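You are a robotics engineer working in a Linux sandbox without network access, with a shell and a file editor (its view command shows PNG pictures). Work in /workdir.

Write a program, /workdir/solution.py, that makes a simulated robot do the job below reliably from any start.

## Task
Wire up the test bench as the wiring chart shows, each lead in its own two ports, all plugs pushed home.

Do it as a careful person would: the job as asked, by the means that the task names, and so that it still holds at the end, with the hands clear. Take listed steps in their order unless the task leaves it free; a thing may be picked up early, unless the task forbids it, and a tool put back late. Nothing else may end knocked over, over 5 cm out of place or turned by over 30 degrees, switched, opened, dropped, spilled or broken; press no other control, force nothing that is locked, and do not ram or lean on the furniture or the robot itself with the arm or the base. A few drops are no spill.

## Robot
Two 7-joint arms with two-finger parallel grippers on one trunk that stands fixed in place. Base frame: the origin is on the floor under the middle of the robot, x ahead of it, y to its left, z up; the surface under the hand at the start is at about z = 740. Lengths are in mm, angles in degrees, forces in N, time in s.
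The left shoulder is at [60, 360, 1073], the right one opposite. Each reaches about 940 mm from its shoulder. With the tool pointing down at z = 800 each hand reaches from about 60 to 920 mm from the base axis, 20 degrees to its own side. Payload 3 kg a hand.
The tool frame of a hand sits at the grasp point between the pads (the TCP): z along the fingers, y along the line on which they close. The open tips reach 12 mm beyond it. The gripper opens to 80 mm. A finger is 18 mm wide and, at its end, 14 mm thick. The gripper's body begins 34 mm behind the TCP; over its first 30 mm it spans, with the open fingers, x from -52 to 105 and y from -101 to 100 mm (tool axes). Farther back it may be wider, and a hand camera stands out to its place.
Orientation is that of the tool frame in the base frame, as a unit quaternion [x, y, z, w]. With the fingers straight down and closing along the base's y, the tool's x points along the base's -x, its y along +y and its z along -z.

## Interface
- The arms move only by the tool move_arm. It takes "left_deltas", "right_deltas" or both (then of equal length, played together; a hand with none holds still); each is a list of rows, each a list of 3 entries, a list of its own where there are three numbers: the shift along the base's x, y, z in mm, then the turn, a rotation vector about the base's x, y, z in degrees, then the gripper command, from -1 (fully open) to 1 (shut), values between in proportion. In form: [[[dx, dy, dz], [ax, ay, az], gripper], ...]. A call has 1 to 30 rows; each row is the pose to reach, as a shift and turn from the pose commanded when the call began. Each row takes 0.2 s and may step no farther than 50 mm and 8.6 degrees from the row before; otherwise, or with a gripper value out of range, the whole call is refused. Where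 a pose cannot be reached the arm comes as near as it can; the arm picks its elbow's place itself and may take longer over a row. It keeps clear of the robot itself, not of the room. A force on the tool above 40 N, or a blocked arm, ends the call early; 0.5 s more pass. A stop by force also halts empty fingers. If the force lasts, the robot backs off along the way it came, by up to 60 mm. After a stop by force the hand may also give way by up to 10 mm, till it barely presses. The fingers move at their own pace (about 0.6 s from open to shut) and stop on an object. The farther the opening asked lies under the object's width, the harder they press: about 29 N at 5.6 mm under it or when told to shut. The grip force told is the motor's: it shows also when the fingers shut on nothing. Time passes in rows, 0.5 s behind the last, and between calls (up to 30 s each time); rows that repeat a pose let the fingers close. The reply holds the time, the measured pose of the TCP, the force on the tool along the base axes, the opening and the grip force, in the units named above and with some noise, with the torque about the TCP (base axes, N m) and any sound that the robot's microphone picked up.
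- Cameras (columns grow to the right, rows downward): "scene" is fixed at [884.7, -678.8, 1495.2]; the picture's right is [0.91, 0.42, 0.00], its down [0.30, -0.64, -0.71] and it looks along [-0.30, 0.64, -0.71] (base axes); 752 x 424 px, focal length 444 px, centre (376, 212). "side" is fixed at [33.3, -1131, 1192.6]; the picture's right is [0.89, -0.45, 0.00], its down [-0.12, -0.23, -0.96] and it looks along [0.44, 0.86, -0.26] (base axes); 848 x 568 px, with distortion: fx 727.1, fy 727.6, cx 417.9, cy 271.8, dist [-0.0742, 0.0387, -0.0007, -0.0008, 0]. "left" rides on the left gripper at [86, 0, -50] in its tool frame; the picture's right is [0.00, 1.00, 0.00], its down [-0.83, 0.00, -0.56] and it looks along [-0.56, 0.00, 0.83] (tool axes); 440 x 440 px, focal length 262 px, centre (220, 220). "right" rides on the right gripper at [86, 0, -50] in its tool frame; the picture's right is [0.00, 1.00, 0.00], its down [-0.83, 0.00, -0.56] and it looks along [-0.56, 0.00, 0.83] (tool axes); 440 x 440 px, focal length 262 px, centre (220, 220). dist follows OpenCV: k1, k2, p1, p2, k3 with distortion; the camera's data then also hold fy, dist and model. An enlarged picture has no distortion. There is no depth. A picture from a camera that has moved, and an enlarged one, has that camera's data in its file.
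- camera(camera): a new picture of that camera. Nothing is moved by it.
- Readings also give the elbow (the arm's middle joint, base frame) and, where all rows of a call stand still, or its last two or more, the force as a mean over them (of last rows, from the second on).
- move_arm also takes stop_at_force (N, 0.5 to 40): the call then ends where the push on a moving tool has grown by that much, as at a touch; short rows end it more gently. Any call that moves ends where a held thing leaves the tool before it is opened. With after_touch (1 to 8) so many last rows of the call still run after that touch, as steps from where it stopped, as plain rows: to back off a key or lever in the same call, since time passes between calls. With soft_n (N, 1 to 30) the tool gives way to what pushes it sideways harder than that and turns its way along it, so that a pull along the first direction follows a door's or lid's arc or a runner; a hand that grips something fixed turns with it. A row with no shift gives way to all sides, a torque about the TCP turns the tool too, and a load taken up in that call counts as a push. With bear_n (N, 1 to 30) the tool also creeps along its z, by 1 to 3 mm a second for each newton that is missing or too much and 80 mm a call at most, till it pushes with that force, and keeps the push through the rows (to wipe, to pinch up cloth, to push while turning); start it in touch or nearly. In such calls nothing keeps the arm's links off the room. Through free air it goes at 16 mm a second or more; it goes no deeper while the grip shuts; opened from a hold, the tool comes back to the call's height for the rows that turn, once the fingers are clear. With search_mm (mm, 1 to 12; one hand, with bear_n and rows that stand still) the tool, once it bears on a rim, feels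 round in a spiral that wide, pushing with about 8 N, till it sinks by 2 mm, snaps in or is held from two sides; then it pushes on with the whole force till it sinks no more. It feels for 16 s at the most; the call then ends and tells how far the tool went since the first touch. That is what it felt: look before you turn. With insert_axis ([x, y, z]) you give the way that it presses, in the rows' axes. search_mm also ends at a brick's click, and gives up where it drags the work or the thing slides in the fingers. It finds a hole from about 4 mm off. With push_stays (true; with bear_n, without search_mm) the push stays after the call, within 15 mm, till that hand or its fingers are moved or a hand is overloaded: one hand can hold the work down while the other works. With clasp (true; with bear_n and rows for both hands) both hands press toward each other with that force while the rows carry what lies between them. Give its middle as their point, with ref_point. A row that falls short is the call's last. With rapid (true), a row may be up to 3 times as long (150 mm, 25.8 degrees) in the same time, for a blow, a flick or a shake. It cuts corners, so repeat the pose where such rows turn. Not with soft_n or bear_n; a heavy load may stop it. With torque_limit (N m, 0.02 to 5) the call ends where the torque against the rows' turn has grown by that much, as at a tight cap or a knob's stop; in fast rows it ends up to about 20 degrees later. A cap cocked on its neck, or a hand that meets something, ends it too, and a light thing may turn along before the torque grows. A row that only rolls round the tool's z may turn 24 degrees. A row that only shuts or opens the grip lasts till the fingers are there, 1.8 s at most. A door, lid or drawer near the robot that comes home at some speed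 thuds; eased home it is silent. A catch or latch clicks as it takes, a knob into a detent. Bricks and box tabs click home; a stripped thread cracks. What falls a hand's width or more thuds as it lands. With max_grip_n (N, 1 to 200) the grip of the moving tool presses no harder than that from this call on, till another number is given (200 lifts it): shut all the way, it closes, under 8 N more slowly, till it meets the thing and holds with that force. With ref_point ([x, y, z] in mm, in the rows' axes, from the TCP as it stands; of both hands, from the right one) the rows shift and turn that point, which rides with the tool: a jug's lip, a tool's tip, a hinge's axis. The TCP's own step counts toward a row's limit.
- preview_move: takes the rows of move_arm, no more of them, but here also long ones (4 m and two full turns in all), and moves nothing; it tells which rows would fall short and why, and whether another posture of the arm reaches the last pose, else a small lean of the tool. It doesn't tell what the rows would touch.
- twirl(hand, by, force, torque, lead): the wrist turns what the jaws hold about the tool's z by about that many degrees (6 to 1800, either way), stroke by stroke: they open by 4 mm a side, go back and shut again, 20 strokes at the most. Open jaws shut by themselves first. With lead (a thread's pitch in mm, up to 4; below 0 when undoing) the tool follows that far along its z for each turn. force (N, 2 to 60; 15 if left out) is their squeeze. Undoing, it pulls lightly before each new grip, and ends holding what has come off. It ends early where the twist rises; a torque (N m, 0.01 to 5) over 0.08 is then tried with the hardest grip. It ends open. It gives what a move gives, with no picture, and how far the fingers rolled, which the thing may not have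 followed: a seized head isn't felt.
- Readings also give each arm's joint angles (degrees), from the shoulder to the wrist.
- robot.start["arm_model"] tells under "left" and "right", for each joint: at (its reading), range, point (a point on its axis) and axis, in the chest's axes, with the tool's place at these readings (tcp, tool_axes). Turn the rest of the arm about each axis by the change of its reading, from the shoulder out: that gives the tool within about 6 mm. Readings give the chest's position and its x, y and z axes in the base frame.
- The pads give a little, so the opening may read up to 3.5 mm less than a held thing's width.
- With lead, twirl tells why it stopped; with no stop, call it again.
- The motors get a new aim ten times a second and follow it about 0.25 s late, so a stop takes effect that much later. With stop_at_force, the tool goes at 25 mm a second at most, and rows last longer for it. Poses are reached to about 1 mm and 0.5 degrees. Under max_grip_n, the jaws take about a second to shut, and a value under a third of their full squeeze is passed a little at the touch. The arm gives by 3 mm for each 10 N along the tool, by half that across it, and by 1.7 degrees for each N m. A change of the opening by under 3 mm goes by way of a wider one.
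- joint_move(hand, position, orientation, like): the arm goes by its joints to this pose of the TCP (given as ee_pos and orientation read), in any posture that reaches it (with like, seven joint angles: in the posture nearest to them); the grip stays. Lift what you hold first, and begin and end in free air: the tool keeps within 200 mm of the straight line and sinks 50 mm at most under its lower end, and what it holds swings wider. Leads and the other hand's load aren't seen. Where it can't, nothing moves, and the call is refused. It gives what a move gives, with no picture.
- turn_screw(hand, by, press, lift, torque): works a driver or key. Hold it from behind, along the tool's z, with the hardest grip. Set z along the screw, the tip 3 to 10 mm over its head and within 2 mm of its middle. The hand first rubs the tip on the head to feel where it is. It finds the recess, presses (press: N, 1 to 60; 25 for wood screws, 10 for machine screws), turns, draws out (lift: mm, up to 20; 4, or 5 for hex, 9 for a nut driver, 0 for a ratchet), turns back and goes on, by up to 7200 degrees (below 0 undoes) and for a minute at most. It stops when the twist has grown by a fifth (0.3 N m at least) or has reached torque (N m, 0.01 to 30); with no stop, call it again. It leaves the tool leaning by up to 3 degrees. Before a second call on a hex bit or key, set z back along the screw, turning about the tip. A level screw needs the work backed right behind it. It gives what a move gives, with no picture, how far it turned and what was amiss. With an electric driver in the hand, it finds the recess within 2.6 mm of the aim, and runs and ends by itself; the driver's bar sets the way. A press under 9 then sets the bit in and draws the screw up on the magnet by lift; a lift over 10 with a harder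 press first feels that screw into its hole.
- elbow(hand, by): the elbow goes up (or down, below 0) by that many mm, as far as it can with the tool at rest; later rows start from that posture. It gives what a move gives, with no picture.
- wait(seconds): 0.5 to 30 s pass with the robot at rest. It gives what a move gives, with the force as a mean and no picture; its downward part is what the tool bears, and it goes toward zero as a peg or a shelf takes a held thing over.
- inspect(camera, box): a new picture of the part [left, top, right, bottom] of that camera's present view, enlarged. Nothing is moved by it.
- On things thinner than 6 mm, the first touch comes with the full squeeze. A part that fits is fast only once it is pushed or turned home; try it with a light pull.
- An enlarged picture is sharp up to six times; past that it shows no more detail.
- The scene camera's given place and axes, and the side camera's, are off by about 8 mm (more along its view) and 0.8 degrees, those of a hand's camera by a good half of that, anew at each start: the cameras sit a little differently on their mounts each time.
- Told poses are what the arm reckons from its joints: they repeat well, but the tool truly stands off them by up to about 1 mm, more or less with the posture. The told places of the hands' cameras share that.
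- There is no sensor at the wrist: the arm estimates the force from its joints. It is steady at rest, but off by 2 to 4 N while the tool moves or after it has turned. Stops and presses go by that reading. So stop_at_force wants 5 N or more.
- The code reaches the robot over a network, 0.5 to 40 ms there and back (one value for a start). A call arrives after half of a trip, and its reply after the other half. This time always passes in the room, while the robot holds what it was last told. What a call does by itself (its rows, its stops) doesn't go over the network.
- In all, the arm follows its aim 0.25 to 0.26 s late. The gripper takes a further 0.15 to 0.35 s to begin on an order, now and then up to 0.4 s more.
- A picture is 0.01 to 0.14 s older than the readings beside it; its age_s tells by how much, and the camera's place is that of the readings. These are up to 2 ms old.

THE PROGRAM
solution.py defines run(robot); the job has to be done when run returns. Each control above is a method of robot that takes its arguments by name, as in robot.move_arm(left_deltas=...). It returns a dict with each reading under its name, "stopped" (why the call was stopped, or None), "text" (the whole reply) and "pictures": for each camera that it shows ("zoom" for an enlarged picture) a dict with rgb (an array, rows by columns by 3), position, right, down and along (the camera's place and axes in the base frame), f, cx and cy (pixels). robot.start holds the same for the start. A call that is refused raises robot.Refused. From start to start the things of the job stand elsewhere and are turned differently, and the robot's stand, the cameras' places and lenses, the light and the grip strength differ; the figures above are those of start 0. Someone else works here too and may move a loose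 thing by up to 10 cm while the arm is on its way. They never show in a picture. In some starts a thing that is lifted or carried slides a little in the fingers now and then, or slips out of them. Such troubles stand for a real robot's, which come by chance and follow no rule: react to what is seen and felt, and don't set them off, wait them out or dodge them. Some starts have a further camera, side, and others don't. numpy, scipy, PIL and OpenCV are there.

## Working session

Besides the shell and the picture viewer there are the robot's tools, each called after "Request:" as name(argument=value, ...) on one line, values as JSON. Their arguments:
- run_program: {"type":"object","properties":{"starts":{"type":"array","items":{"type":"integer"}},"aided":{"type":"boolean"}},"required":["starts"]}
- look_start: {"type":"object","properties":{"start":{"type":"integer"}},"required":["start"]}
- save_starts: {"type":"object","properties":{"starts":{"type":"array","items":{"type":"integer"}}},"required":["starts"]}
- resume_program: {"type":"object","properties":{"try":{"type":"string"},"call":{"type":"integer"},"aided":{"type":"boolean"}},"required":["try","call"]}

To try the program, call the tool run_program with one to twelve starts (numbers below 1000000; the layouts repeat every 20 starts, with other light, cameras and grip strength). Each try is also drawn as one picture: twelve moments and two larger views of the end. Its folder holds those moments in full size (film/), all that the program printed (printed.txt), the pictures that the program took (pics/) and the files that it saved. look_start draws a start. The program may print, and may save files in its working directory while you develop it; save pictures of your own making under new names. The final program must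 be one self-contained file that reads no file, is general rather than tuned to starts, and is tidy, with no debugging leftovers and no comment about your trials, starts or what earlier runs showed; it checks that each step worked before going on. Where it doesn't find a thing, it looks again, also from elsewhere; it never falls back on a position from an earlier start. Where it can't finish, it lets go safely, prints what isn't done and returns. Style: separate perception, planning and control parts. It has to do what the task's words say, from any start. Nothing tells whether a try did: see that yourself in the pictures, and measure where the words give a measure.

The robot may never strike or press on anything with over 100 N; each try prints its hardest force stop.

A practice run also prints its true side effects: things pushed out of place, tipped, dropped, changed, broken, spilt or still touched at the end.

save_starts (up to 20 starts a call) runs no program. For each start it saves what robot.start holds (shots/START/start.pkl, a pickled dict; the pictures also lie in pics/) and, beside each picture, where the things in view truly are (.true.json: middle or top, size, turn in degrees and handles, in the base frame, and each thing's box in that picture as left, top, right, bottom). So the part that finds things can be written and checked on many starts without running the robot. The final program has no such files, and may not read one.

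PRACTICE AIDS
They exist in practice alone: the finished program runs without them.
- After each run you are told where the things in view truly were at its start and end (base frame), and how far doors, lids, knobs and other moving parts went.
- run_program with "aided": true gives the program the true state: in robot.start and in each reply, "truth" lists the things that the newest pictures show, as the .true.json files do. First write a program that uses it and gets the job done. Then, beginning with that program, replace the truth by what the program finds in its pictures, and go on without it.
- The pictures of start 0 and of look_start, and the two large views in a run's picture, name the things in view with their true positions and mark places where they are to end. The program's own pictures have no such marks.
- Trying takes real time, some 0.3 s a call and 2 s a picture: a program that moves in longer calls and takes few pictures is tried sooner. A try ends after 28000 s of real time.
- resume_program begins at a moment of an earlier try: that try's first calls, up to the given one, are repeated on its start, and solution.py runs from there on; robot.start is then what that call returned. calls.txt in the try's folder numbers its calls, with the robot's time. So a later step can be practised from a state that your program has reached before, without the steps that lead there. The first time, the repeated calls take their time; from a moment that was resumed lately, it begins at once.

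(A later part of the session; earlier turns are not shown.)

```bash
cd /workdir && cat parts/g_control.py parts/h_job.py
```

```text
# ----------------------------------------------------------------------------------------------
# Control: one hand
# ----------------------------------------------------------------------------------------------

SIDES = {"left": 1, "right": -1}
# Each posture of an arm: where it is entered, and the left arm's joint angles there.
POSTURES = {"plain": (tool_axes(), (5, 5, 5, 130, 0, 45, 5)),
            "leaning": (tool_axes(0, 42, True), (-19, 22, 20, 125, -145, 13, -42))}
SAFE_HEIGHT = TABLE + 190


class Hand:
    def __init__(self, robot, side):
        self.robot, self.side = robot, side
        self.mount, self.shifts = np.zeros(6), []
        self.posture, self.opening = "plain", 80.0
        self.update(robot.start)

    def update(self, reply):
        self.tcp = vec(*reply[self.side + "_ee_pos"])
        self.axes = Rotation.from_quat(reply[self.side + "_orientation"]).as_matrix()
        self.width = reply[self.side + "_width"]
        self.text = reply.get("text") or ""
        self.stopped = reply.get("stopped")

    def row(self, tcp, axes):
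        spin = Rotation.from_matrix(axes @ self.axes.T).as_rotvec(degrees=True)
        return [(tcp - self.tcp).tolist(), spin.tolist(), 1 - self.opening / 40]

    def send(self, poses, **options):
        rows = [self.row(*pose) for pose in poses]
        self.update(self.robot.move_arm(**{self.side + "_deltas": rows}, **options))

    def steps(self, path, stride, swing):
        """A path cut into poses no farther apart than stride and swing."""
        poses, (tcp, axes) = [], (self.tcp, self.axes)
        for goal, goal_axes in path:
            spin = Rotation.from_matrix(goal_axes @ axes.T).as_rotvec()
            count = int(max(np.linalg.norm(goal - tcp) / stride, np.degrees(np.linalg.norm(spin)) / swing)) + 1
            poses += [(tcp + part * (goal - tcp), Rotation.from_rotvec(part * spin).as_matrix() @ axes)
                      for part in np.arange(1, count + 1) / count]
            tcp, axes = goal, goal_axes
        return poses

    def follow(self, path, stride=40.0, **options):
        """Moves through the poses of a path; True if the last one was reached."""
        poses = self.steps(path, stride, 7.5)
        while poses:
            count = 1
            while count < min(len(poses), 30) and np.trace(poses[count][1] @ self.axes.T) > -0.6:
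                count += 1
            self.send(poses[:count], **options)
            if self.stopped or not self.is_at(poses[count - 1], 6.0):
                return False
            poses = poses[count:]
        return True

    def is_at(self, pose, slack):
        spin = Rotation.from_matrix(pose[1] @ self.axes.T).magnitude()
        return np.linalg.norm(pose[0] - self.tcp) < slack and np.degrees(spin) < slack / 2

    def can_follow(self, path):
        rows = [self.row(*pose) for pose in self.steps(path, 400, 65)]
        for last, row in zip(rows, rows[1:]):
            if np.linalg.norm(np.subtract(row[1], last[1])) > 180:
                row[1] = (np.array(row[1]) * (1 - 360 / np.linalg.norm(row[1]))).tolist()
        return "fall short" not in self.robot.preview_move(**{self.side + "_deltas": rows})["text"]

    def grip(self, opening):
        self.opening = opening
        self.send([(self.tcp, self.axes)])

    def rise(self, height=SAFE_HEIGHT):
        return [(self.tcp + max(0.0, height - self.tcp[2]) * UP, self.axes)]

    def travel(self, tcp, axes):
        """Goes to a pose over the top of everything on the bench."""
        height = max(min(SAFE_HEIGHT, tcp[2] + 40), min(self.tcp[2], tcp[2]))
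        return self.follow(self.rise(height) + [(tcp + max(0.0, height - tcp[2]) * UP, axes), (tcp, axes)])

    def take_posture(self, posture):
        if posture == self.posture:
            return True
        sign = SIDES[self.side]
        axes, joints = POSTURES[posture]
        for place in (vec(540, sign * 230, 1010), vec(500, sign * 330, 1050)):
            self.travel(place, POSTURES[self.posture][0])
            try:
                self.update(self.robot.joint_move(
                    hand=self.side, position=place.tolist(), orientation=Rotation.from_matrix(axes).as_quat().tolist(),
                    like=(np.array(joints) * np.resize([sign, 1], 7)).tolist()))
            except self.robot.Refused:
                continue
            if self.is_at((place, axes), 10.0):
                self.posture = posture
                return True
        return False

    def park(self):
        self.opening = 80.0
        self.take_posture("plain")
        self.travel(vec(420, SIDES[self.side] * 590, 1040), POSTURES[self.posture][0])

    def picture(self, box=None):
        if box is None:
            reply = self.robot.camera(camera=self.side)
        else:
            reply = self.robot.inspect(camera=self.side, box=[int(edge) for edge in box])
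        picture = next(iter(reply["pictures"].values()))
        self.shifts.append(make_view(picture, self.width).tcp - self.tcp)
        return picture

    def view_of(self, picture):
        return make_view(picture, self.width, self.mount, np.median(self.shifts[-5:], axis=0))

    def look(self, points=None):
        """A view from where the hand is, enlarged to hold just these points if any are given."""
        if points is None:
            return self.view_of(self.picture())
        pixels = project_tool({"f": 262.0, "cx": 220, "cy": 220}, (points - self.tcp) @ self.axes, self.mount)
        size = np.clip(np.ptp(pixels, axis=0).max() + 12, 90, 438)
        low = np.clip((pixels.min(0) + pixels.max(0) - size) / 2, 0, 439 - size).astype(int)
        return self.view_of(self.picture(np.r_[low, low + int(size)]))

    def look_down_at(self, point, height, yaw):
        """Brings the camera nearly over a point, with the TCP at that height."""
        self.opening = 80.0
        if self.posture == "plain":
            return self.travel(point * vec(1, 1, 0) + height * UP + 5 * heading(yaw), tool_axes(yaw, -18))
        return self.travel(point * vec(1, 1, 0) + height * UP - (0.42 * (height - TABLE)) * heading(yaw),
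                           tool_axes(yaw, 42, True))

    def calibrate(self):
        """Finds the camera's true place from the pads at three openings."""
        shots = [(self.picture(), self.width)]
        for opening, box in ((42, (100, 200, 340, 440)), (16, (130, 250, 310, 430))):
            self.grip(opening)
            shots.append((self.picture(box), self.width))
        self.grip(80)
        mount = fit_mount(shots)
        if mount is not None:
            self.mount = mount
        return mount is not None


# ----------------------------------------------------------------------------------------------
# Control: the job
# ----------------------------------------------------------------------------------------------

class NotFound(Exception):
    pass


class Job:
    MAX_STEPS, MAX_ATTEMPTS = 80, 14

    def __init__(self, robot):
        self.hands = {side: Hand(robot, side) for side in SIDES}
        self.hand = None
        self.bench = None
        self.chance = np.random.default_rng(0)

    def use(self, side):
        """Makes that hand the working one; the other waits out of its way."""
        if self.hand is not self.hands[side]:
            self.hands["left" if side == "right" else "right"].park()
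            self.hand = self.hands[side]
        return self.hand

    # ---- Getting to know the bench

    def calibrate(self, side):
        hand = self.use(side)
        for y, tilt in ((170, 27), (330, 10), (250, -15)):
            hand.travel(vec(520, SIDES[side] * y, 1100), tool_axes(0, tilt))
            if hand.calibrate():
                return
        raise NotFound(f"the {side} camera could not be calibrated")

    def locate_row(self):
        hand = self.use("left")
        for x, y in ((500, 0), (500, 200), (500, -150), (620, 50), (400, 50)):
            hand.travel(vec(x, y, 1030), tool_axes(0, 8))
            row = find_row(hand.look())
            if row is not None:
                return row
        raise NotFound("the devices were not found")

    def read_wiring(self, row):
        hand = self.use("left")
        for back, y in ((150, -60), (190, 40), (120, -140)):
            hand.travel(row.to_base((-back, y, 1120)), tool_axes(row.yaw, 27))
            guess = Frame(row.to_base((180, -50, 0)), row.yaw)
            chart = find_chart(hand.look(), guess, (80, 240, 0), 2.5, range(-18, 19, 2))
            if chart is None:
                continue
            view = hand.look(chart.to_base(chart_points(vec(-215, 215, -215, 215), vec(100, 100, 230, 230))))
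            chart = find_chart(view, chart, (16, 5, 10), 1.0, np.arange(-2, 2.1, 0.5))
            colours = chart and read_chart(view, chart)
            if colours:
                return chart, colours
        raise NotFound("the chart could not be read")

    def view_device(self, device, frame, back=0.0, aside=0.0):
        hand = self.use(device.hand)
        hand.opening = 80.0
        place, tilt = ((-40, -5), (5, -18))[device.plane != "front"]
        hand.travel(frame.to_base((place - back, aside, 915)), tool_axes(frame.yaw, tilt))
        return hand.look(frame.to_base(corners((-55, -device.extent[0] - 20, 760), (20, device.extent[0] + 20, 790))
                                       if device.plane == "front" else
                                       corners((-55, -device.extent[0] - 15, 772), (110, device.extent[0] + 15, 772))))

    def locate_device(self, device, row):
        frame = Frame(row.to_base((0, device.row_y, 0)), row.yaw)
        for back, aside in ((0, 0), (50, 0), (30, 40), (30, -40)):
            view = self.view_device(device, frame, back, aside)
            score, found = match_device(view, device, frame, (30, 30), 1.0)
            score, found = match_device(view, device, found, (3, 3), 0.25)
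            if score > 0.35:
                return found
        raise NotFound(f"the {device.name} was not found")

    def survey(self):
        self.calibrate("right")
        self.calibrate("left")
        row = self.locate_row()
        chart, colours = self.read_wiring(row)
        frames = {device.name: self.locate_device(device, row) for device in DEVICES}
        run = frames[DEVICES[0].name].origin - frames[DEVICES[-1].name].origin
        yaw = bearing(run) - 90
        origin = np.mean([frames[device.name].origin - device.row_y * heading(yaw + 90) for device in DEVICES], axis=0)
        self.bench = Bench(Frame(origin, yaw), frames, chart, colours)

    # ---- Keeping track of the leads

    def overview(self, across, depth=120.0):
        middle = self.bench.row.to_base((-depth, across, TABLE))
        self.hand.look_down_at(middle, TABLE + 235, self.bench.row.yaw)
        self.bench.take_in(self.hand.look(), middle, vec(210, 270), 1.0)

    def search(self, side, again=0):
        """Looks over the part of the table where that hand's leads lie, from other places if again."""
        self.use(side).take_posture("plain")
        for across in (-30, 240) if side == "left" else (-390, -170):
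            self.overview(across + (0, 60, -60)[again % 3], (120, 190, 70)[again % 3])

    def close_look(self, plug):
        """The move (plug, port) for this plug as seen from just above it, or None if it isn't there."""
        self.hand.look_down_at(plug.centre, TABLE + 115, self.bench.row.yaw)
        view = self.hand.look(plug.centre + corners((-85, -85, 0), (85, 85, 0)))
        self.bench.take_in(view, plug.centre, vec(95, 95), 0.5)
        near = [(seen, port) for seen, port in pair_up(self.bench, self.bench.open_ports())
                if seen.colour == plug.colour and np.linalg.norm(seen.centre - plug.centre) < 35]
        return min(near, key=lambda move: np.linalg.norm(move[0].centre - plug.centre), default=None)

    def whim(self, port):
        """Random costs that grow with the attempts on a port, so that a failed one isn't repeated."""
        return lambda count: self.chance.uniform(0, min(12 * max(port.attempts - 2, 0), 50), count)

    # ---- Handling a plug

    def close_on(self, pose, grasp):
        """Lowers the fingers to a pose and closes them; True if they then hold what the grasp is for."""
        hand = self.hand
        hand.opening = grasp.opening
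        above, near = raised(pose, 75, 15)
        if hand.follow([(above[0] * vec(1, 1, 0) + hand.tcp[2] * UP, above[1]), above, near], 25):
            hand.follow([pose], 2.5, stop_at_force=8)
            if hand.stopped:
                hand.follow(raised((hand.tcp, hand.axes), 0.4))
            grasp.floor += hand.tcp[2] - pose[0][2]
            if grasp.floor < (SHAPES[grasp.kind].height - 1.4 if grasp.tilt < 30 else 3.0):
                hand.grip(0)
                if self.holding(grasp):
                    return True
        self.let_go(max(grasp.opening, hand.width + 6))
        return False

    def holding(self, grasp):
        return abs(self.hand.width - SHAPES[grasp.kind].held) < 1.1

    def let_go(self, opening):
        hand = self.hand
        hand.grip(opening)
        hand.follow([(hand.tcp - 22 * hand.axes[:, 2], hand.axes)], 8)
        hand.follow(hand.rise(TABLE + 110), 25)

    def lay_down(self, port, plug, taken_at):
        """Lays what the hand holds on a free spot."""
        hand = self.hand
        pose = resting_pose(self.bench, plug, taken_at, free_spot(self.bench, plug, port, self.whim(port)))
        hand.follow(hand.rise(TABLE + 40) + raised(pose, max(27, hand.tcp[2] - pose[0][2]), 16), 12)
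        hand.follow(raised(pose, 1.5), 2.5, stop_at_force=8)
        self.let_go(hand.width + 12)

    def shift(self, port, plug):
        """Draws a plug, by its body or its cable, to a free place where it can be taken squarely."""
        hand = self.hand
        choice = shifting_grasp(self.bench, plug, self.whim(port))
        if choice is None or not hand.take_posture("plain"):
            return
        part, grasp = choice
        pose = grasp.pick_pose(part)
        if self.close_on(pose, grasp):
            back = np.clip(250 - self.bench.depth(hand.tcp), 0, 25) * heading(self.bench.row.yaw)
            hand.follow([(hand.tcp + 6 * UP - back, hand.axes)], 8)
            self.lay_down(port, plug, pose)
            port.awkward = False

    def press_home(self, port, grasp):
        """Feels the held plug into its port; True once it has clicked in."""
        hand, ahead, metal = self.hand, port.axes[:, 0], SHAPES[port.kind].metal
        for search in (4, 7):
            hand.follow([grasp.port_pose(port, metal + STANDOFF)], 3, stop_at_force=8)
            if not self.holding(grasp):
                return False
            hand.send([(hand.tcp, hand.axes)] * 3, bear_n=15, search_mm=search, insert_axis=ahead.tolist())
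            short = (grasp.port_pose(port)[0] - hand.tcp) @ ahead
            if "snap" in hand.text and short < 12:
                return True
            hand.follow([(hand.tcp - max(metal + STANDOFF + 4 - short, 8) * ahead, hand.axes)], 4)
        return False

    def unroll(self, tilt, height):
        """Backs away from the devices and rolls the leaning hand level again."""
        hand, bench = self.hand, self.bench
        level = rolled(bench, hand.tcp, tilt, [0])[0][1]
        angle = (90 - bearing(level.T @ hand.axes[:, 0])) % 360 - 90
        place = hand.rise(height)[0][0] - max(0, 100 - bench.depth(hand.tcp)) * heading(bench.row.yaw)
        hand.follow(hand.rise(height) + rolled(bench, place, tilt, np.linspace(angle, 0, 4)), 25)

    def plug_in(self, port, plug, grasp):
        """Takes a plug to its port; where that fails, the plug is left on the table."""
        hand, bench = self.hand, self.bench
        pose = grasp.pick_pose(plug)
        way = raised(pose, 75, 0) + carry_path(bench, port, grasp, pose) + [grasp.port_pose(port)]
        if not hand.can_follow(way) or not self.close_on(pose, grasp):
            port.awkward = True
            return
        pose = (hand.tcp, hand.axes)
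        lift, *path = carry_path(bench, port, grasp, pose)
        port.filled = (hand.follow([lift], 8) and self.holding(grasp) and hand.follow(path, 20)
                       and self.press_home(port, grasp))
        if port.filled:
            bench.loose.remove(plug)
        keeps = not port.filled and hand.width > 1.5
        if not keeps:
            self.let_go(plug.shape.width + 7)
        if port.upright:
            self.unroll(grasp.tilt, TABLE + (115 if keeps else 165))
        if keeps:
            away = max(0.0, 90 - bench.depth(hand.tcp)) * heading(bench.row.yaw)
            hand.follow([(hand.rise(TABLE + 65)[0][0] - away, hand.axes)], 15)
            self.lay_down(port, plug, pose)

    def work_on(self, plug, port):
        """One attempt at a port: plugs its plug in if that can be taken as it lies, or else shifts it."""
        def direct(plug, port):
            return plugging_grasp(bench, plug, port) if plug.score > 0 and not port.awkward else None
        bench, hand = self.bench, self.use(port.device.hand)
        port.attempts += 1
        hand.take_posture(port.posture if direct(plug, port) else "plain")
        move = self.close_look(plug)
        if move is not None:
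            plug, port = move
            grasp = direct(plug, port)
            if grasp and hand.take_posture(port.posture):
                self.plug_in(port, plug, grasp)
            else:
                self.shift(port, plug)
        self.overview(bench.across((plug.centre + port.place) / 2))

    # ---- Checking the result

    def press_again(self, port, out):
        """Pushes a plug home that stands out of its port."""
        hand = self.hand
        holds = holds_for(self.bench, port)
        if holds and hand.take_posture(port.posture):
            grasp = replace(holds[0], gap=3.5)
            hand.follow(hand.rise())
            if self.close_on(grasp.port_pose(port, out), grasp):
                hand.send([(hand.tcp, hand.axes)] * 10, bear_n=15, insert_axis=port.axes[:, 0].tolist())
                self.let_go(grasp.opening)

    def measure(self, ports):
        """How far each of a device's plugs stands out, as seen from above; None for an empty port."""
        bench, hand = self.bench, self.use(ports[0].device.hand)
        points = np.concatenate([port.plug_box().corners(35) for port in ports])
        middle = np.mean([port.place for port in ports], axis=0)
        hand.take_posture("plain")
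        hand.look_down_at(middle - 25 * heading(bench.row.yaw), TABLE + 175, bench.row.yaw)
        view = hand.look(points)
        return [seating(view, [box.corners(1.0) for box in bench.fixed], port) for port in ports]

    def check(self):
        """Looks at every filled port; True if all their plugs are home."""
        sound = True
        for device in DEVICES if self.hand.side == "left" else DEVICES[::-1]:
            ports = [port for port in self.bench.ports if port.device is device and port.filled]
            for port, out in zip(ports, self.measure(ports) if ports else []):
                if out is not None and out < 2.5:
                    continue
                sound = False
                port.attempts += 1
                if out is not None and out < SHAPES[port.kind].metal and port.attempts < self.MAX_ATTEMPTS:
                    self.press_again(port, out)
                else:
                    port.filled = False
                    self.overview(self.bench.across(port.place))
        return sound

    def wire(self):
        bench, searches = self.bench, 0
        self.search("right")
        self.search("left")
        for _ in range(self.MAX_STEPS):
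            ports = [port for port in bench.open_ports() if port.attempts < self.MAX_ATTEMPTS]
            moves = pair_up(bench, ports)
            if moves:
                self.work_on(*first_move(bench, moves, self.hand.side, self.hand.posture))
            elif ports and searches < 6:
                searches += 1
                self.search(ports[0].device.hand, searches)
            elif self.check():
                break

    def finish(self):
        for hand in sorted(self.hands.values(), key=lambda hand: hand is not self.hand):
            hand.park()


def run(robot):
    job = Job(robot)
    try:
        job.survey()
        job.wire()
        for port in job.bench.open_ports():
            print(f"Not done: the {port.colour} lead is not in {port.name}.")
    except NotFound as problem:
        print(f"Not done: no lead is plugged in, because {problem}.")
    job.finish()
```

```bash
cd /workdir && cat debug.py build.sh lg.sh sv.py dev.py ed.py; ls runs
```

```text
# ==== development hooks ====
import pickle as _pk, time as _tm, traceback as _tb
np.set_printoptions(suppress=True, precision=1, linewidth=200)
_S = dict(n=0, t=0, truth=None, views=[], t0=_tm.time())
_log = open('log.txt', 'w')
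def _p(*a):
    print(f"[{_S['n']} t{_S['t']:.0f}]", *a, flush=True, file=_log)
    if a[0].startswith('RESULT'): print(*a)
class _Spy:
    def __init__(s, r): s.r = r; s.start = r.start; s.Refused = r.Refused
    def __getattr__(s, k):
        def f(**kw):
            _S['n'] += 1
            try: o = getattr(s.r, k)(**kw)
            except s.r.Refused as e: _p('REFUSED', k, e); raise
            _S['t'] = o.get('time_s', _S['t']); _S['truth'] = o.get('truth') or _S['truth']; _S['joints'] = o.get('left_joint angles', _S.get('joints'))
            ex = [l[:150] for l in (o.get('text') or '').split('\n') if l and not l.startswith(('left_', 'right_', 'chest', 'time_s', 'left joints', 'right joints', 'stops so far')) and 'every row is in' not in l]
            if ex and k not in ('camera', 'inspect'): _p('  ~', k, ' | '.join(ex).replace('the commanded pose is now the measured one', '').replace('stopped in row 3 ', '').replace('it sank and bears again, or is held from two sides', 'sank').replace('tool went since the first touch', 'went'))
            return o
        return f
def _wrap(cls, name, show):
    old = getattr(cls, name)
    def f(s, *a, **k):
        r = old(s, *a, **k); m = show(s, r, *a)
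        if m: _p(name, m)
        return r
    setattr(cls, name, f)
def _pl(p): return p and f"{p.colour}/{p.kind[-1]} {p.centre[:2]} {p.yaw:.0f} s{p.score:.2f}"
def _tr(colour, at):
    T = [t for t in _S['truth'] or [] if t['name'] == colour + ' plug']
    if not T: return ''
    t = min(T, key=lambda t: np.linalg.norm(at - t['centre'])); return f"true {t['centre']} yaw{wrap(t['yaw']+90):.0f} tilt{t['tilt']}"
def _view(s, v, pic):
    _S['views'].append((_S['n'], s.side, v, _S['truth']))
_wrap(Hand, 'view_of', _view)
_wrap(Hand, 'calibrate', lambda s, r: f"{s.side} {r} {s.mount}")
_wrap(Job, 'locate_device', lambda s, r, d, row: f"{d.name} {r.origin[:2]}")
_wrap(Job, 'read_wiring', lambda s, r, row: f"{row.origin} {row.yaw} {r[1]}")
_wrap(Job, 'close_look', lambda s, r, p: f"{r and _pl(r[0])} {_tr(p.colour, p.centre)}")
_wrap(Job, 'close_on', lambda s, r, p, g: f"{r} {g.kind} {g.posture} tilt{g.tilt} lead{g.lead} floor{g.floor:.1f} gap{g.gap} skew{g.skew:.0f} at {p[0][:2]} shut{_S.get('shut')}")
_wrap(Hand, 'grip', lambda s, r, o: _S.update(shut=s.width if o == 0 else _S.get('shut')))
_wrap(Job, 'press_home', lambda s, r, p, g: f"{p.name} {r} off {(s.hand.tcp-g.port_pose(p)[0])@p.axes} w{s.hand.width}")
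_wrap(Job, 'lay_down', lambda s, r, *a: f"{s.hand.tcp}")
_wrap(Job, 'measure', lambda s, r, ps: f"{[(p.name, o if o is None else round(float(o), 1)) for p, o in zip(ps, r)]}")
_wrap(Job, 'unroll', lambda s, r, *a: f"{_S.get('joints')}")
_wrap(Job, 'search', lambda s, r, *a: f"{len(s.bench.loose)} {' '.join(p.colour[:3]+p.kind[-1]+'%d'%(p.score*100) for p in s.bench.loose)}")
_do = Job.work_on
def _do2(s, plug, port):
    _p('STEP', port.name, port.posture, _pl(plug), 'try', port.attempts, 'awk' * port.awkward, 'loose', len(s.bench.loose), '/', len(s.bench.open_ports()), f"real{_tm.time()-_S['t0']:.0f} cpu{_tm.process_time():.0f}")
    _S.setdefault('benches', []).append((_S['n'], _pk.dumps(_plain(s.bench)))); return _do(s, plug, port)
Job.work_on = _do2
def _plain(o):
    if isinstance(o, (list, tuple)): return type(o)(_plain(x) for x in o)
    if isinstance(o, dict): return {k: _plain(v) for k, v in o.items()}
    if hasattr(o, '__dict__'): return dict(_cls=type(o).__name__, **_plain(o.__dict__))
    return o
_fin = Job.finish
def _fin2(s):
    if s.bench is not None:
        _S.setdefault('benches', []).append((_S['n'], _pk.dumps(_plain(s.bench))))
        _p('RESULT filled', sum(p.filled for p in s.bench.ports), 'attempts', sum(p.attempts for p in s.bench.ports), f"real{_tm.time()-_S['t0']:.0f}")
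    _fin(s)
Job.finish = _fin2
_run = run
def run(robot):
    try: _run(_Spy(robot))
    except Exception: _tb.print_exc(file=__import__('sys').stdout)
    _pk.dump((_plain(_S['views']), _S.get('benches')), open('dbg.pkl', 'wb'))
#!/bin/sh
cd /workdir; cat parts/*.py > solution.py; [ "$1" = final ] || cat debug.py >> solution.py; python3 -m py_compile solution.py && wc -l solution.py
#!/bin/sh
grep -v "calibrate\|locate_device\|read_wiring\|heard: snap" runs/$1*/log.txt | sed -e 's/true \[.*//; s/ real[0-9]* cpu[0-9]*//; s/approached as far as the arm can//; s/ (1 is at the shoulder)//; s/  */ /g; s/\[ /[/g' | cut -c1-${2:-170}
exec(open('/workdir/dev.py').read())
V,B=dbg(sys.argv[1])
if len(sys.argv)==2: print(list(V));sys.exit()
ns=[min(V,key=lambda k:abs(k-int(a))) for a in sys.argv[2:]]
sheet('sv',[(n,V[n][0].rgb) for n in ns],4 if len(ns)>6 else 3,400 if len(ns)>6 else 500)
import glob,pickle,sys,time
for _f in sorted(glob.glob('/workdir/parts/*.py')): exec(compile(open(_f).read(),_f,'exec'))
from data import log
from mont import mont
np.set_printoptions(suppress=True,precision=2,linewidth=200)
def views(s):
    L=log(s);M=pickle.load(open('/workdir/mounts.pkl','rb'));out=[]
    for l in L:
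        sd=l['side'];B=[make_view(x['pic'],0).tcp-np.array(x['st'][sd+'_ee_pos']) for x in L if x['side']==sd]
        out.append(make_view(l['pic'],l['st'][sd+'_width'],M[2*s+(sd=='right')],np.median(B,0)))
    return out
def topview(v,x1,y1,h,w,s=1.,z=745.):
    I,J=np.mgrid[:h,:w];return v.sample(np.stack([x1-I*s,y1-J*s,0*I+z],-1))
def save(n,im): cv2.imwrite(f'/workdir/v/{n}.png',np.ascontiguousarray(im[...,::-1] if im.ndim==3 else im))
def _obj(o):
    if isinstance(o,(list,tuple)): return type(o)(_obj(x) for x in o)
    if isinstance(o,dict):
        if '_cls' in o:
            c=globals()[o['_cls']];r=c.__new__(c);r.__dict__.update({k:_obj(v) for k,v in o.items() if k!='_cls'});return r
        return {k:_obj(v) for k,v in o.items()}
    return o
def dbg(run):
    d=glob.glob(f'/workdir/runs/{run}*/dbg.pkl')[0];V,B=pickle.load(open(d,'rb'))
    return {n:(_obj(v),sd,t) for n,sd,v,t in V},{n:_obj(pickle.loads(b)) for n,b in B or []}
def sheet(name,ims,cols=4,size=440):
    out=[]
    for lab,im in ims:
        im=cv2.resize(np.ascontiguousarray(im),(size,int(size*im.shape[0]/im.shape[1])),interpolation=cv2.INTER_AREA).copy();cv2.putText(im,str(lab),(4,18),0,.6,(255,255,0),2);out.append(im)
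    h=max(i.shape[0] for i in out);out=[np.pad(i,((0,h-i.shape[0]),(0,0),(0,0))) for i in out]
    while len(out)%cols: out.append(0*out[0])
    save(name,np.vstack([np.hstack(out[i:i+cols]) for i in range(0,len(out),cols)]))
def edit(p,*pairs):
    p='/workdir/'+(p if '.' in p else [f for f in __import__('glob').glob('parts/*.py',root_dir='/workdir') if f[6]==p][0])
    s=open(p).read()
    for a,b in pairs:
        assert s.count(a)==1,(s.count(a),a)
        s=s.replace(a,b)
    open(p,'w').write(s)
002_start0
003_start0
004_start0
005_start0
006_start0
007_start0
008_start0
009_start0
009_start1
009_start2
009_start3
009_start4
009_start5
009_start6
009_start7
009_start8
009_start9
010_start10
010_start11
010_start12
010_start13
010_start14
010_start15
010_start16
010_start17
010_start18
010_start19
011_start0
012_start0
013_start0
013_start1
013_start13
013_start14
013_start18
013_start7
```

```bash
cd /workdir && for s in 1 7 14 18; do echo "=== $s"; ./lg.sh 013_start$s/ 150 2>/dev/null | grep -v "press_home.*True\|close_look\|bear\|felt" | head -70; done 2>&1 | cut -c1-150 | head -230
```

```text
=== 1
=== 7
=== 14
=== 18
```

```bash
cd /workdir && cat > lg.sh <<'EOF'
#!/bin/sh
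grep -v "calibrate\|locate_device\|read_wiring\|heard: snap" runs/$1/log.txt | sed -e 's/true \[.*//; s/ real[0-9]* cpu[0-9]*//; s/approached as far as the arm can//; s/ (1 is at the shoulder)//; s/  */ /g; s/\[ /[/g' | cut -c1-${2:-170}
EOF
for s in 1 7 14 18; do echo "=== $s"; ./lg.sh 013_start$s 150 | grep -v "press_home.*True\|close_look\|bear\|felt\|close_on True.*lead1[3469].[05] floor1.0 gap6 skew-\?0 " ; done 2>&1 | cut -c1-140 | head -190
```

```text
=== 1
[26 t35] ~ move_arm left hand out of reach, : row 3 (row 3: the arm is stretched; short by 6.0 mm and 0.0 degrees)
[36 t52] search 10 blua91 blua87 yela80 yela76 whia84 whic81 grea60 grec58 oraa73 orac75
[41 t63] search 14 blaa77 blaa76 reda85 reda83 blua87 blua84 yela74 yela73 whia82 whic77 grec69 grea66 orac75 oraa73
[41 t63] STEP supply - leaning black/a [686. 233.5] 28 s0.78 try 0 loose 14 / 14
[49 t77] close_on True banana leaning tilt40 lead18.5 floor1.1 gap6 skew-0 at [679.1 231.4] shut9.9
[58 t93] STEP supply + leaning red/a [636.9 127.9] 0 s0.84 try 0 loose 13 / 13
[64 t101] close_on True banana leaning tilt40 lead18.5 floor1.0 gap6 skew0 at [632.4 128.5] shut9.9
[73 t116] STEP tester IN- leaning black/a [710. 187.] 9 s0.72 try 0 loose 12 / 12
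[79 t125] close_on True banana leaning tilt40 lead18.5 floor0.9 gap6 skew-0 at [706.1 187. ] shut10.2
[88 t140] STEP tester IN+ plain red/a [641. 74.6] -43 s0.80 try 0 loose 11 / 11
[96 t155] close_on True banana plain tilt20 lead16.0 floor1.6 gap6 skew0 at [640.2 77.1] shut9.9
[105 t170] STEP tester LO plain blue/a [687. 4.2] 11 s0.85 try 0 loose 10 / 10
[111 t178] close_on True banana plain tilt0 lead13.5 floor0.9 gap6 skew-0 at [686.5 3.6] shut9.9
[120 t193] STEP tester HI plain yellow/a [679.1 -107.5] 24 s0.73 try 0 loose 8 / 9
[121 t196] ~ move_arm left hand out of reach, : row 4 (row 4: the arm is stretched; short by 10.0 mm and 0.0 degrees)
[126 t202] close_on True banana plain tilt0 lead13.5 floor1.3 gap6 skew-0 at [678.6 -107.8] shut9.9
[135 t218] STEP phone C plain orange/c [746.4 -520.5] 15 s0.75 try 0 loose 8 / 8
[142 t232] close_on True usb-c plain tilt0 lead13.5 floor0.6 gap6 skew-0 at [744.4 -521.6] shut11.6
[151 t246] STEP phone A plain white/c [623.1 -264.2] 12 s0.76 try 0 loose 7 / 7
[157 t254] close_on True usb-c plain tilt0 lead13.5 floor4.1 gap6 skew-0 at [617.6 -264.9] shut11.6
[166 t269] STEP phone B plain green/c [717.3 -307.6] -23 s0.57 try 0 loose 6 / 6
[172 t277] close_on True usb-c plain tilt20 lead16.0 floor0.9 gap6 skew0 at [713.7 -305.6] shut11.6
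[181 t292] STEP charger 1 plain white/a [632.3 -255.1] 73 s0.86 try 0 loose 5 / 5
[187 t301] close_on True usb-a plain tilt0 lead13.5 floor3.8 gap6 skew-0 at [630.7 -255. ] shut15.0
[196 t317] STEP charger 2 plain green/a [737.2 -259.5] 17 s0.60 try 0 loose 4 / 4
[202 t325] close_on True usb-a plain tilt10 lead14.5 floor0.6 gap6 skew-0 at [736.8 -260.4] shut15.3
[211 t339] STEP charger 3 plain orange/a [731.3 -471.1] 15 s0.72 try 0 loose 3 / 3
[217 t348] close_on True usb-a plain tilt20 lead23.0 floor1.0 gap3.5 skew-8 at [722.1 -473.3] shut15.0
[226 t363] STEP meter V leaning yellow/a [704.3 -157.8] -24 s0.77 try 0 loose 2 / 2
[245 t408] unroll [42.6, 41.3, -4.0, 91.0, -67.7, 26.7, -82.5]
[247 t410] STEP meter COM leaning blue/a [694.2 -48.2] 7 s0.80 try 0 loose 1 / 1
[250 t419] ~ move_arm left hand out of reach, : row 10 (row 10: the arm is stretched; short by 9.0 mm and 0.0 degrees)
[254 t425] close_on True banana plain tilt0 lead13 floor4.5 gap6 skew0 at [696.2 -47.2] shut9.9
[260 t434] lay_down [638.7 -6.8 849.8]
[262 t436] STEP meter COM leaning blue/a [655.1 -63.9] -47 s0.80 try 1 loose 1 / 1
[267 t445] close_on True banana plain tilt0 lead6 floor1.4 gap6 skew15 at [658.9 -68.5] shut9.9
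[273 t454] lay_down [695.8 -83.6 848.9]
[275 t456] STEP meter COM leaning blue/a [691.1 -85.9] -2 s0.87 try 2 loose 1 / 1
[293 t498] unroll [40.0, 38.3, -3.7, 95.9, -72.0, 24.6, -80.2]
[299 t508] measure [('supply -', -0.5), ('supply +', 0.0)]
[300 t511] ~ move_arm left hand out of reach, : row 6 (row 6: the arm is stretched; short by 19.0 mm and 0.0 degrees)
[301 t511] measure [('tester IN-', -1.5), ('tester IN+', -1.0), ('tester LO', -0.5), ('tester HI', -0.5)]
[302 t513] ~ move_arm left hand out of reach, : row 2 (row 2: the arm is stretched; short by 36.0 mm and 0.0 degrees)
[303 t513] measure [('meter COM', 0.0), ('meter V', 0.0)]
[306 t522] measure [('charger 1', -0.5), ('charger 2', 0.5), ('charger 3', 1.0)]
[308 t525] measure [('phone A', 0.5), ('phone B', 1.5), ('phone C', 1.0)]
[308 t525] RESULT filled 14 attempts 16 real757
=== 7
[39 t53] search 10 blua87 blua85 yela82 yela80 whia82 whic81 grec68 grea68 oraa77 orac69
[44 t64] search 14 blaa79 blaa83 reda87 reda87 blua86 blua84 yela85 yela83 whia82 whic80 grec68 grea68 oraa77 orac69
[44 t64] STEP charger 2 plain green/a [696.7 -204.3] -15 s0.69 try 0 loose 14 / 14
[51 t78] close_on True usb-a plain tilt20 lead16.0 floor0.3 gap6 skew16 at [695.3 -205. ] shut15.0
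[60 t92] STEP phone B plain green/c [683.7 -255.4] -19 s0.67 try 0 loose 13 / 13
[66 t100] close_on True usb-c plain tilt0 lead13.5 floor1.5 gap6 skew0 at [682.3 -255. ] shut11.2
[75 t114] STEP charger 3 plain orange/a [698.7 -339.2] 13 s0.78 try 0 loose 12 / 12
[81 t122] close_on True usb-a plain tilt10 lead14.5 floor4.8 gap6 skew-0 at [697.2 -339.9] shut14.8
[90 t138] STEP phone A plain white/c [679.7 6.7] -8 s0.77 try 0 loose 11 / 11
[96 t147] close_on True usb-c plain tilt0 lead13.5 floor0.7 gap6 skew0 at [677.7 8. ] shut11.2
[105 t166] STEP phone C plain orange/c [708.7 -390.3] 11 s0.70 try 0 loose 10 / 10
[113 t177] close_on False usb-c plain tilt0 lead13.5 floor6.3 gap6 skew-0 at [706.2 -390.8] shut11.2
[115 t179] STEP phone C plain orange/c [708.7 -390.3] 11 s0.70 try 1 awk loose 10 / 10
[123 t190] close_on False cable plain tilt0 lead9.0 floor1.0 gap7 skew0 at [678.4 -360.1] shut1.3
[125 t193] STEP phone C plain orange/c [708.7 -390.3] 11 s0.70 try 2 awk loose 10 / 10
[130 t201] close_on True cable plain tilt0 lead9.0 floor0.5 gap7 skew0 at [668.2 -354.3] shut1.5
[136 t211] lay_down [595.8 -207.1 849.8]
[138 t214] STEP supply - leaning black/a [686.8 365.7] 32 s0.80 try 0 loose 10 / 10
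[147 t231] close_on True banana leaning tilt45 lead22.0 floor0.6 gap6 skew-8 at [678.5 361.2] shut9.5
[156 t247] STEP supply + leaning red/a [657.8 268.7] -6 s0.88 try 0 loose 9 / 9
[162 t255] close_on True banana leaning tilt40 lead18.5 floor1.5 gap6 skew0 at [652.8 269.6] shut9.4
[171 t273] STEP tester IN- leaning black/a [712.7 319.7] 30 s0.83 try 0 loose 8 / 8
[174 t281] ~ move_arm stopped in row 9 (left hand): the force on the tool passed its limit at 40 N (the readings are from after the stop); t
[178 t286] close_on True cable plain tilt0 lead9.0 floor0.6 gap7 skew0 at [654.9 315. ] shut2.0
[184 t295] lay_down [586.6 304.9 849.8]
[186 t298] STEP tester IN- leaning black/a [638.8 279.8] -21 s0.77 try 1 loose 8 / 8
[194 t311] close_on True banana leaning tilt40 lead18.5 floor1.0 gap6 skew0 at [633.6 281.6] shut9.5
[203 t326] STEP tester IN+ plain red/a [654.8 218.8] -32 s0.86 try 0 loose 7 / 7
[211 t340] close_on True banana plain tilt20 lead16.0 floor0.5 gap6 skew0 at [653.2 221.3] shut9.5
[220 t356] STEP tester LO plain blue/a [659.8 164.8] 6 s0.85 try 0 loose 6 / 6
[226 t365] close_on True banana plain tilt10 lead14.5 floor0.0 gap6 skew-0 at [659.3 164.2] shut9.7
[235 t380] STEP charger 1 plain white/a [682.7 59.6] -2 s0.80 try 0 loose 5 / 5
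[237 t388] ~ move_arm right hand out of reach, : row 19 (row 19: the arm is stretched; short by 7.0 mm and 0.0 degrees)
[242 t394] close_on True usb-a plain tilt0 lead13.5 floor0.5 gap6 skew0 at [679.2 59.6] shut15.1
[251 t409] STEP tester HI plain yellow/a [599.7 42.4] -22 s0.78 try 0 loose 4 / 4
[258 t425] close_on True banana plain tilt0 lead13.5 floor0.8 gap6 skew0 at [600.8 42.6] shut9.8
[267 t441] STEP phone C plain orange/c [611.7 -267.4] -60 s0.74 try 3 loose 3 / 3
[274 t455] close_on True usb-c plain tilt0 lead13.5 floor4.6 gap6 skew0 at [609.4 -268.6] shut11.2
[283 t470] STEP meter V leaning yellow/a [596.7 -7.9] -39 s0.82 try 0 loose 2 / 2
[292 t488] close_on True banana leaning tilt45 lead19.0 floor0.7 gap6 skew0 at [591.6 -4.6] shut9.8
[302 t525] unroll [2.6, 26.6, 29.6, 118.3, -102.3, 30.7, -63.5]
[304 t526] STEP meter COM leaning blue/a [666.7 111.8] 9 s0.88 try 0 loose 1 / 1
[310 t535] close_on True banana leaning tilt45 lead19.0 floor0.6 gap6 skew-0 at [661.8 110.9] shut9.8
[320 t562] unroll [-6.1, 26.0, 35.2, 121.2, -106.3, 30.2, -63.4]
[326 t571] measure [('supply -', 0.0), ('supply +', 0.5)]
[328 t574] measure [('tester IN-', -0.5), ('tester IN+', 0.0), ('tester LO', 0.0), ('tester HI', 0.0)]
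[330 t578] measure [('meter COM', 0.0), ('meter V', 0.0)]
[333 t586] measure [('charger 1', -0.5), ('charger 2', -0.5), ('charger 3', 0.0)]
[335 t590] measure [('phone A', 0.0), ('phone B', 1.0), ('phone C', 1.0)]
[335 t590] RESULT filled 14 attempts 18 real860
=== 14
[36 t51] search 9 blua90 yela82 yela81 whia85 whic83 grec66 grea60 orac77 oraa77
[41 t62] search 14 blaa76 blaa73 reda82 reda80 blua88 blua87 yela85 yela78 whia84 whic80 grec66 grea60 orac77 oraa76
[41 t62] STEP tester LO plain blue/a [486.2 99.9] 19 s0.87 try 0 loose 14 / 14
[47 t71] close_on True banana plain tilt0 lead13.5 floor1.5 gap6 skew-0 at [486.8 99.7] shut9.4
[56 t87] STEP tester HI plain yellow/a [559.7 7.1] -17 s0.82 try 0 loose 12 / 13
[62 t95] close_on True banana plain tilt0 lead13.5 floor1.1 gap6 skew0 at [560.2 6.7] shut9.4
[71 t110] STEP tester IN+ plain red/a [590.9 231.3] 32 s0.86 try 0 loose 12 / 12
[76 t120] close_on True cable plain tilt0 lead9.0 floor0.1 gap7 skew0 at [522. 179.4] shut2.1
[82 t129] lay_down [449.8 191.5 849.9]
[84 t131] STEP tester IN+ plain red/a [536.4 208.1] 7 s0.78 try 1 loose 11 / 12
[90 t140] close_on True banana plain tilt20 lead16.0 floor1.8 gap6 skew-0 at [533.9 208.3] shut9.4
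[99 t159] STEP supply - leaning black/a [458.4 294.4] 32 s0.80 try 0 loose 10 / 11
[107 t172] close_on True banana leaning tilt40 lead18.5 floor1.5 gap6 skew-0 at [453.9 292.3] shut9.4
[116 t188] STEP supply + leaning red/a [558. 272.8] 28 s0.83 try 0 loose 10 / 10
[122 t196] close_on True banana leaning tilt40 lead18.5 floor1.3 gap6 skew-0 at [552.7 269.7] shut9.8
[131 t212] STEP tester IN- leaning black/a [498.1 249. ] -11 s0.66 try 0 loose 9 / 9
[138 t225] close_on True banana plain tilt0 lead13 floor3.8 gap6 skew0 at [498.6 249.5] shut9.4
[144 t233] lay_down [516.7 229.6 849.7]
[146 t235] STEP tester IN- leaning black/a [517.3 226.9] -15 s0.72 try 1 loose 9 / 9
[154 t248] close_on True banana leaning tilt40 lead18.5 floor0.8 gap6 skew0 at [513.4 228.1] shut9.8
[163 t268] STEP charger 3 plain orange/a [563. -277.1] 8 s0.76 try 0 loose 7 / 8
[172 t286] close_on True usb-a plain tilt0 lead13.5 floor1.3 gap6 skew-0 at [562.5 -279.1] shut15.0
[181 t300] STEP charger 1 plain white/a [570.7 -149.8] -34 s0.83 try 0 loose 6 / 7
[187 t310] close_on True usb-a plain tilt10 lead14.5 floor0.3 gap6 skew0 at [570.4 -148.4] shut15.0
[196 t324] STEP charger 2 plain green/a [495.4 -287.9] -2 s0.61 try 0 loose 6 / 6
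[202 t333] close_on True usb-a plain tilt0 lead13.5 floor4.7 gap6 skew0 at [496.4 -288.8] shut14.7
[211 t348] STEP phone C plain orange/c [566.7 -329.6] -4 s0.75 try 0 loose 5 / 5
[217 t356] close_on True usb-c plain tilt0 lead13.5 floor0.1 gap6 skew0 at [565.1 -329.8] shut11.2
[226 t371] STEP phone A plain white/c [543.1 -193.4] -36 s0.74 try 0 loose 4 / 4
[231 t380] close_on True usb-c plain tilt0 lead6 floor4.3 gap6 skew15 at [547.2 -195.7] shut11.2
[237 t388] lay_down [523.4 -233. 849.3]
[239 t390] STEP phone B plain green/c [499.7 -319.8] -62 s0.62 try 0 loose 4 / 4
[245 t400] close_on True usb-c plain tilt20 lead16.0 floor1.1 gap6 skew0 at [497.9 -314.9] shut11.2
[254 t416] STEP phone A plain white/c [524. -234.9] -8 s0.79 try 1 loose 3 / 3
[260 t425] close_on True usb-c plain tilt0 lead13.5 floor1.6 gap3.5 skew0 at [522. -234.1] shut11.2
[269 t439] STEP meter COM leaning blue/a [535.4 49.1] -13 s0.90 try 0 loose 2 / 2
[275 t452] close_on True banana plain tilt0 lead13 floor4.0 gap6 skew0 at [537.4 50.6] shut9.4
[281 t461] lay_down [538.2 10.1 850. ]
[283 t463] STEP meter V leaning yellow/a [547.9 -47.8] -2 s0.81 try 0 loose 2 / 2
[291 t476] close_on True banana leaning tilt45 lead19.0 floor0.7 gap6 skew0 at [542.4 -47.6] shut9.4
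[301 t504] unroll [78.3, 25.4, -35.6, 122.1, -74.4, 19.1, -61.9]
[303 t506] STEP meter COM leaning blue/a [534.1 11. ] -9 s0.81 try 1 loose 1 / 1
[309 t513] close_on True banana leaning tilt45 lead26.0 floor1.0 gap6 skew0 at [524.4 12.5] shut9.1
[319 t541] unroll [84.5, 24.9, -45.0, 126.2, -78.0, 14.2, -58.9]
[325 t550] measure [('supply -', -0.5), ('supply +', -0.5)]
[327 t553] measure [('tester IN-', -0.5), ('tester IN+', -0.0), ('tester LO', 0.0), ('tester HI', -1.0)]
[329 t557] measure [('meter COM', 0.0), ('meter V', 0.0)]
[332 t565] measure [('charger 1', -1.0), ('charger 2', 0.0), ('charger 3', -0.0)]
[334 t568] measure [('phone A', 0.5), ('phone B', 1.0), ('phone C', 1.5)]
[334 t568] RESULT filled 14 attempts 18 real898
=== 18
[36 t51] search 10 blua85 blua84 yela75 yela73 whic88 whia65 grea55 grec54 orac68 oraa75
[41 t62] search 14 blaa82 blaa79 reda84 reda83 blua91 blua89 yela79 yela75 whic80 whia62 grec70 grea65 oraa75 orac68
[41 t62] STEP tester IN- leaning black/a [505.7 280.1] 28 s0.79 try 0 loose 14 / 14
[49 t75] close_on True banana leaning tilt40 lead18.5 floor0.9 gap6 skew-0 at [500.9 278.6] shut9.9
[53 t94] ~ move_arm the left went: [5.7, -0.9, 1.1] | (left hand): sank; 
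[61 t113] STEP supply - leaning black/a [483.7 327.1] 43 s0.82 try 0 loose 13 / 13
[67 t122] close_on True banana leaning tilt40 lead18.5 floor1.6 gap6 skew-0 at [478.7 323.8] shut10.1
[75 t139] ~ move_arm left hand out of reach, : row 7 (row 7: the arm would meet the robot's body; short by 19.0 mm and 0.0 degrees)
[76 t139] STEP supply + leaning red/a [539.6 166.4] 28 s0.83 try 0 loose 12 / 12
[86 t159] close_on True banana leaning tilt40 lead21.5 floor1.3 gap3.5 skew-0 at [531.5 162.2] shut10.1
[95 t176] STEP tester IN+ plain red/a [575.8 118.6] 23 s0.80 try 0 loose 11 / 11
[103 t189] close_on True banana plain tilt20 lead16.0 floor1.1 gap6 skew-8 at [572.5 117.9] shut9.9
[112 t205] STEP tester LO plain blue/a [532.9 74. ] -26 s0.86 try 0 loose 10 / 10
[118 t213] close_on True banana plain tilt10 lead14.5 floor0.9 gap6 skew0 at [532. 74.6] shut9.9
[127 t229] STEP tester HI plain yellow/a [561.9 -50.5] 8 s0.78 try 0 loose 9 / 9
[142 t254] STEP phone C plain orange/c [578.3 -358.9] -30 s0.68 try 0 loose 8 / 8
[149 t267] close_on True usb-c plain tilt0 lead13.5 floor0.3 gap6 skew0 at [575.6 -358.2] shut11.7
[158 t283] STEP phone B plain green/c [548.6 -246.4] -23 s0.63 try 0 loose 7 / 7
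[164 t292] close_on True usb-c plain tilt0 lead13.5 floor1.1 gap6 skew0 at [547.2 -244.1] shut11.4
[173 t309] STEP charger 3 plain orange/a [600.3 -313.4] -28 s0.87 try 0 loose 6 / 6
[179 t317] close_on True usb-a plain tilt10 lead14.5 floor0.6 gap6 skew-0 at [600.8 -315.4] shut15.4
[188 t332] STEP phone A plain white/c [456.4 -197.9] -2 s0.86 try 0 loose 5 / 5
[194 t341] close_on True usb-c plain tilt0 lead13.5 floor0.6 gap6 skew0 at [451.4 -197.8] shut11.4
[203 t356] STEP charger 2 plain green/a [564.4 -196.6] 32 s0.62 try 0 loose 4 / 4
[209 t365] close_on True usb-a plain tilt10 lead21.5 floor1.8 gap6 skew-16 at [558.2 -200.6] shut15.2
[218 t379] STEP charger 1 plain white/a [460.3 -146.2] 51 s0.86 try 0 loose 3 / 3
[224 t389] close_on True usb-a plain tilt0 lead13.5 floor1.1 gap6 skew-0 at [458.5 -148.1] shut15.4
[233 t407] STEP meter COM leaning blue/a [519.2 23. ] -26 s0.84 try 0 loose 2 / 2
[242 t427] close_on True banana leaning tilt45 lead19.0 floor0.6 gap3.5 skew0 at [514.3 25.1] shut10.1
[252 t457] unroll [87.4, 26.3, -48.1, 126.1, -76.5, 12.7, -59.2]
[254 t458] STEP meter V leaning yellow/a [569.1 -99.2] -38 s0.49 try 0 loose 1 / 1
[261 t473] close_on True cable plain tilt0 lead9.0 floor0.2 gap7 skew0 at [501.6 -56.9] shut2.6
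[267 t482] lay_down [399.6 -85. 849.3]
[269 t484] STEP meter V leaning yellow/a [472.2 -91.9] -28 s0.80 try 1 loose 1 / 1
[287 t529] unroll [78.6, 25.5, -35.8, 122.0, -74.0, 19.1, -62.4]
[293 t538] measure [('supply -', -0.5), ('supply +', 0.0)]
[295 t542] measure [('tester IN-', -1.0), ('tester IN+', -0.5), ('tester LO', 0.5), ('tester HI', 0.5)]
[297 t546] measure [('meter COM', 0.0), ('meter V', 0.0)]
[300 t554] measure [('charger 1', -0.5), ('charger 2', 0.0), ('charger 3', 1.5)]
```

```bash
cd /workdir && sed -n 168,182p runs/013_start7/calls.txt | cut -c1-250; grep -n "^\[17[0-9] " runs/013_start7/log.txt | cut -c1-250; ls runs/013_start7 runs/013_start7/film; python3 sv.py 013_start7 170 173 177 185
```

```text
168 267.7 s move_arm
169 268.8 s move_arm
170 272.7 s move_arm
171 272.7 s camera
172 274.8 s move_arm
173 278.3 s joint_move
174 280.6 s move_arm
175 280.6 s inspect
176 283.6 s move_arm
177 285.5 s move_arm
178 286.4 s move_arm
179 287.7 s move_arm
180 289.8 s move_arm
181 291.5 s move_arm
182 292.8 s move_arm
51:[171 t273] STEP tester IN- leaning black/a [712.7 319.7] 30 s0.83 try 0  loose 8 / 8 real384 cpu22
52:[174 t281]   ~ move_arm stopped in row 9 (left hand): the force on the tool passed its limit at 40 N (the readings are from after the stop); the commanded pose is now the mea
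53:[175 t281] close_look black/a [712.7 319.7] 30 s0.83 true [715.0, 323.0, 746.0] yaw14 tilt90
54:[178 t286] close_on True cable plain tilt0 lead9.0 floor0.6 gap7 skew0 at [654.9 315. ] shut2.0
runs/013_start7:
calls.txt
dbg.pkl
film
film.png
log.txt
pics
printed.txt
solution.py

runs/013_start7/film:
00_0s.png
01_25s.png
02_61s.png
03_87s.png
04_110s.png
05_141s.png
06_193s.png
07_247s.png
08_305s.png
09_378s.png
10_495s.png
11_596s.png
```

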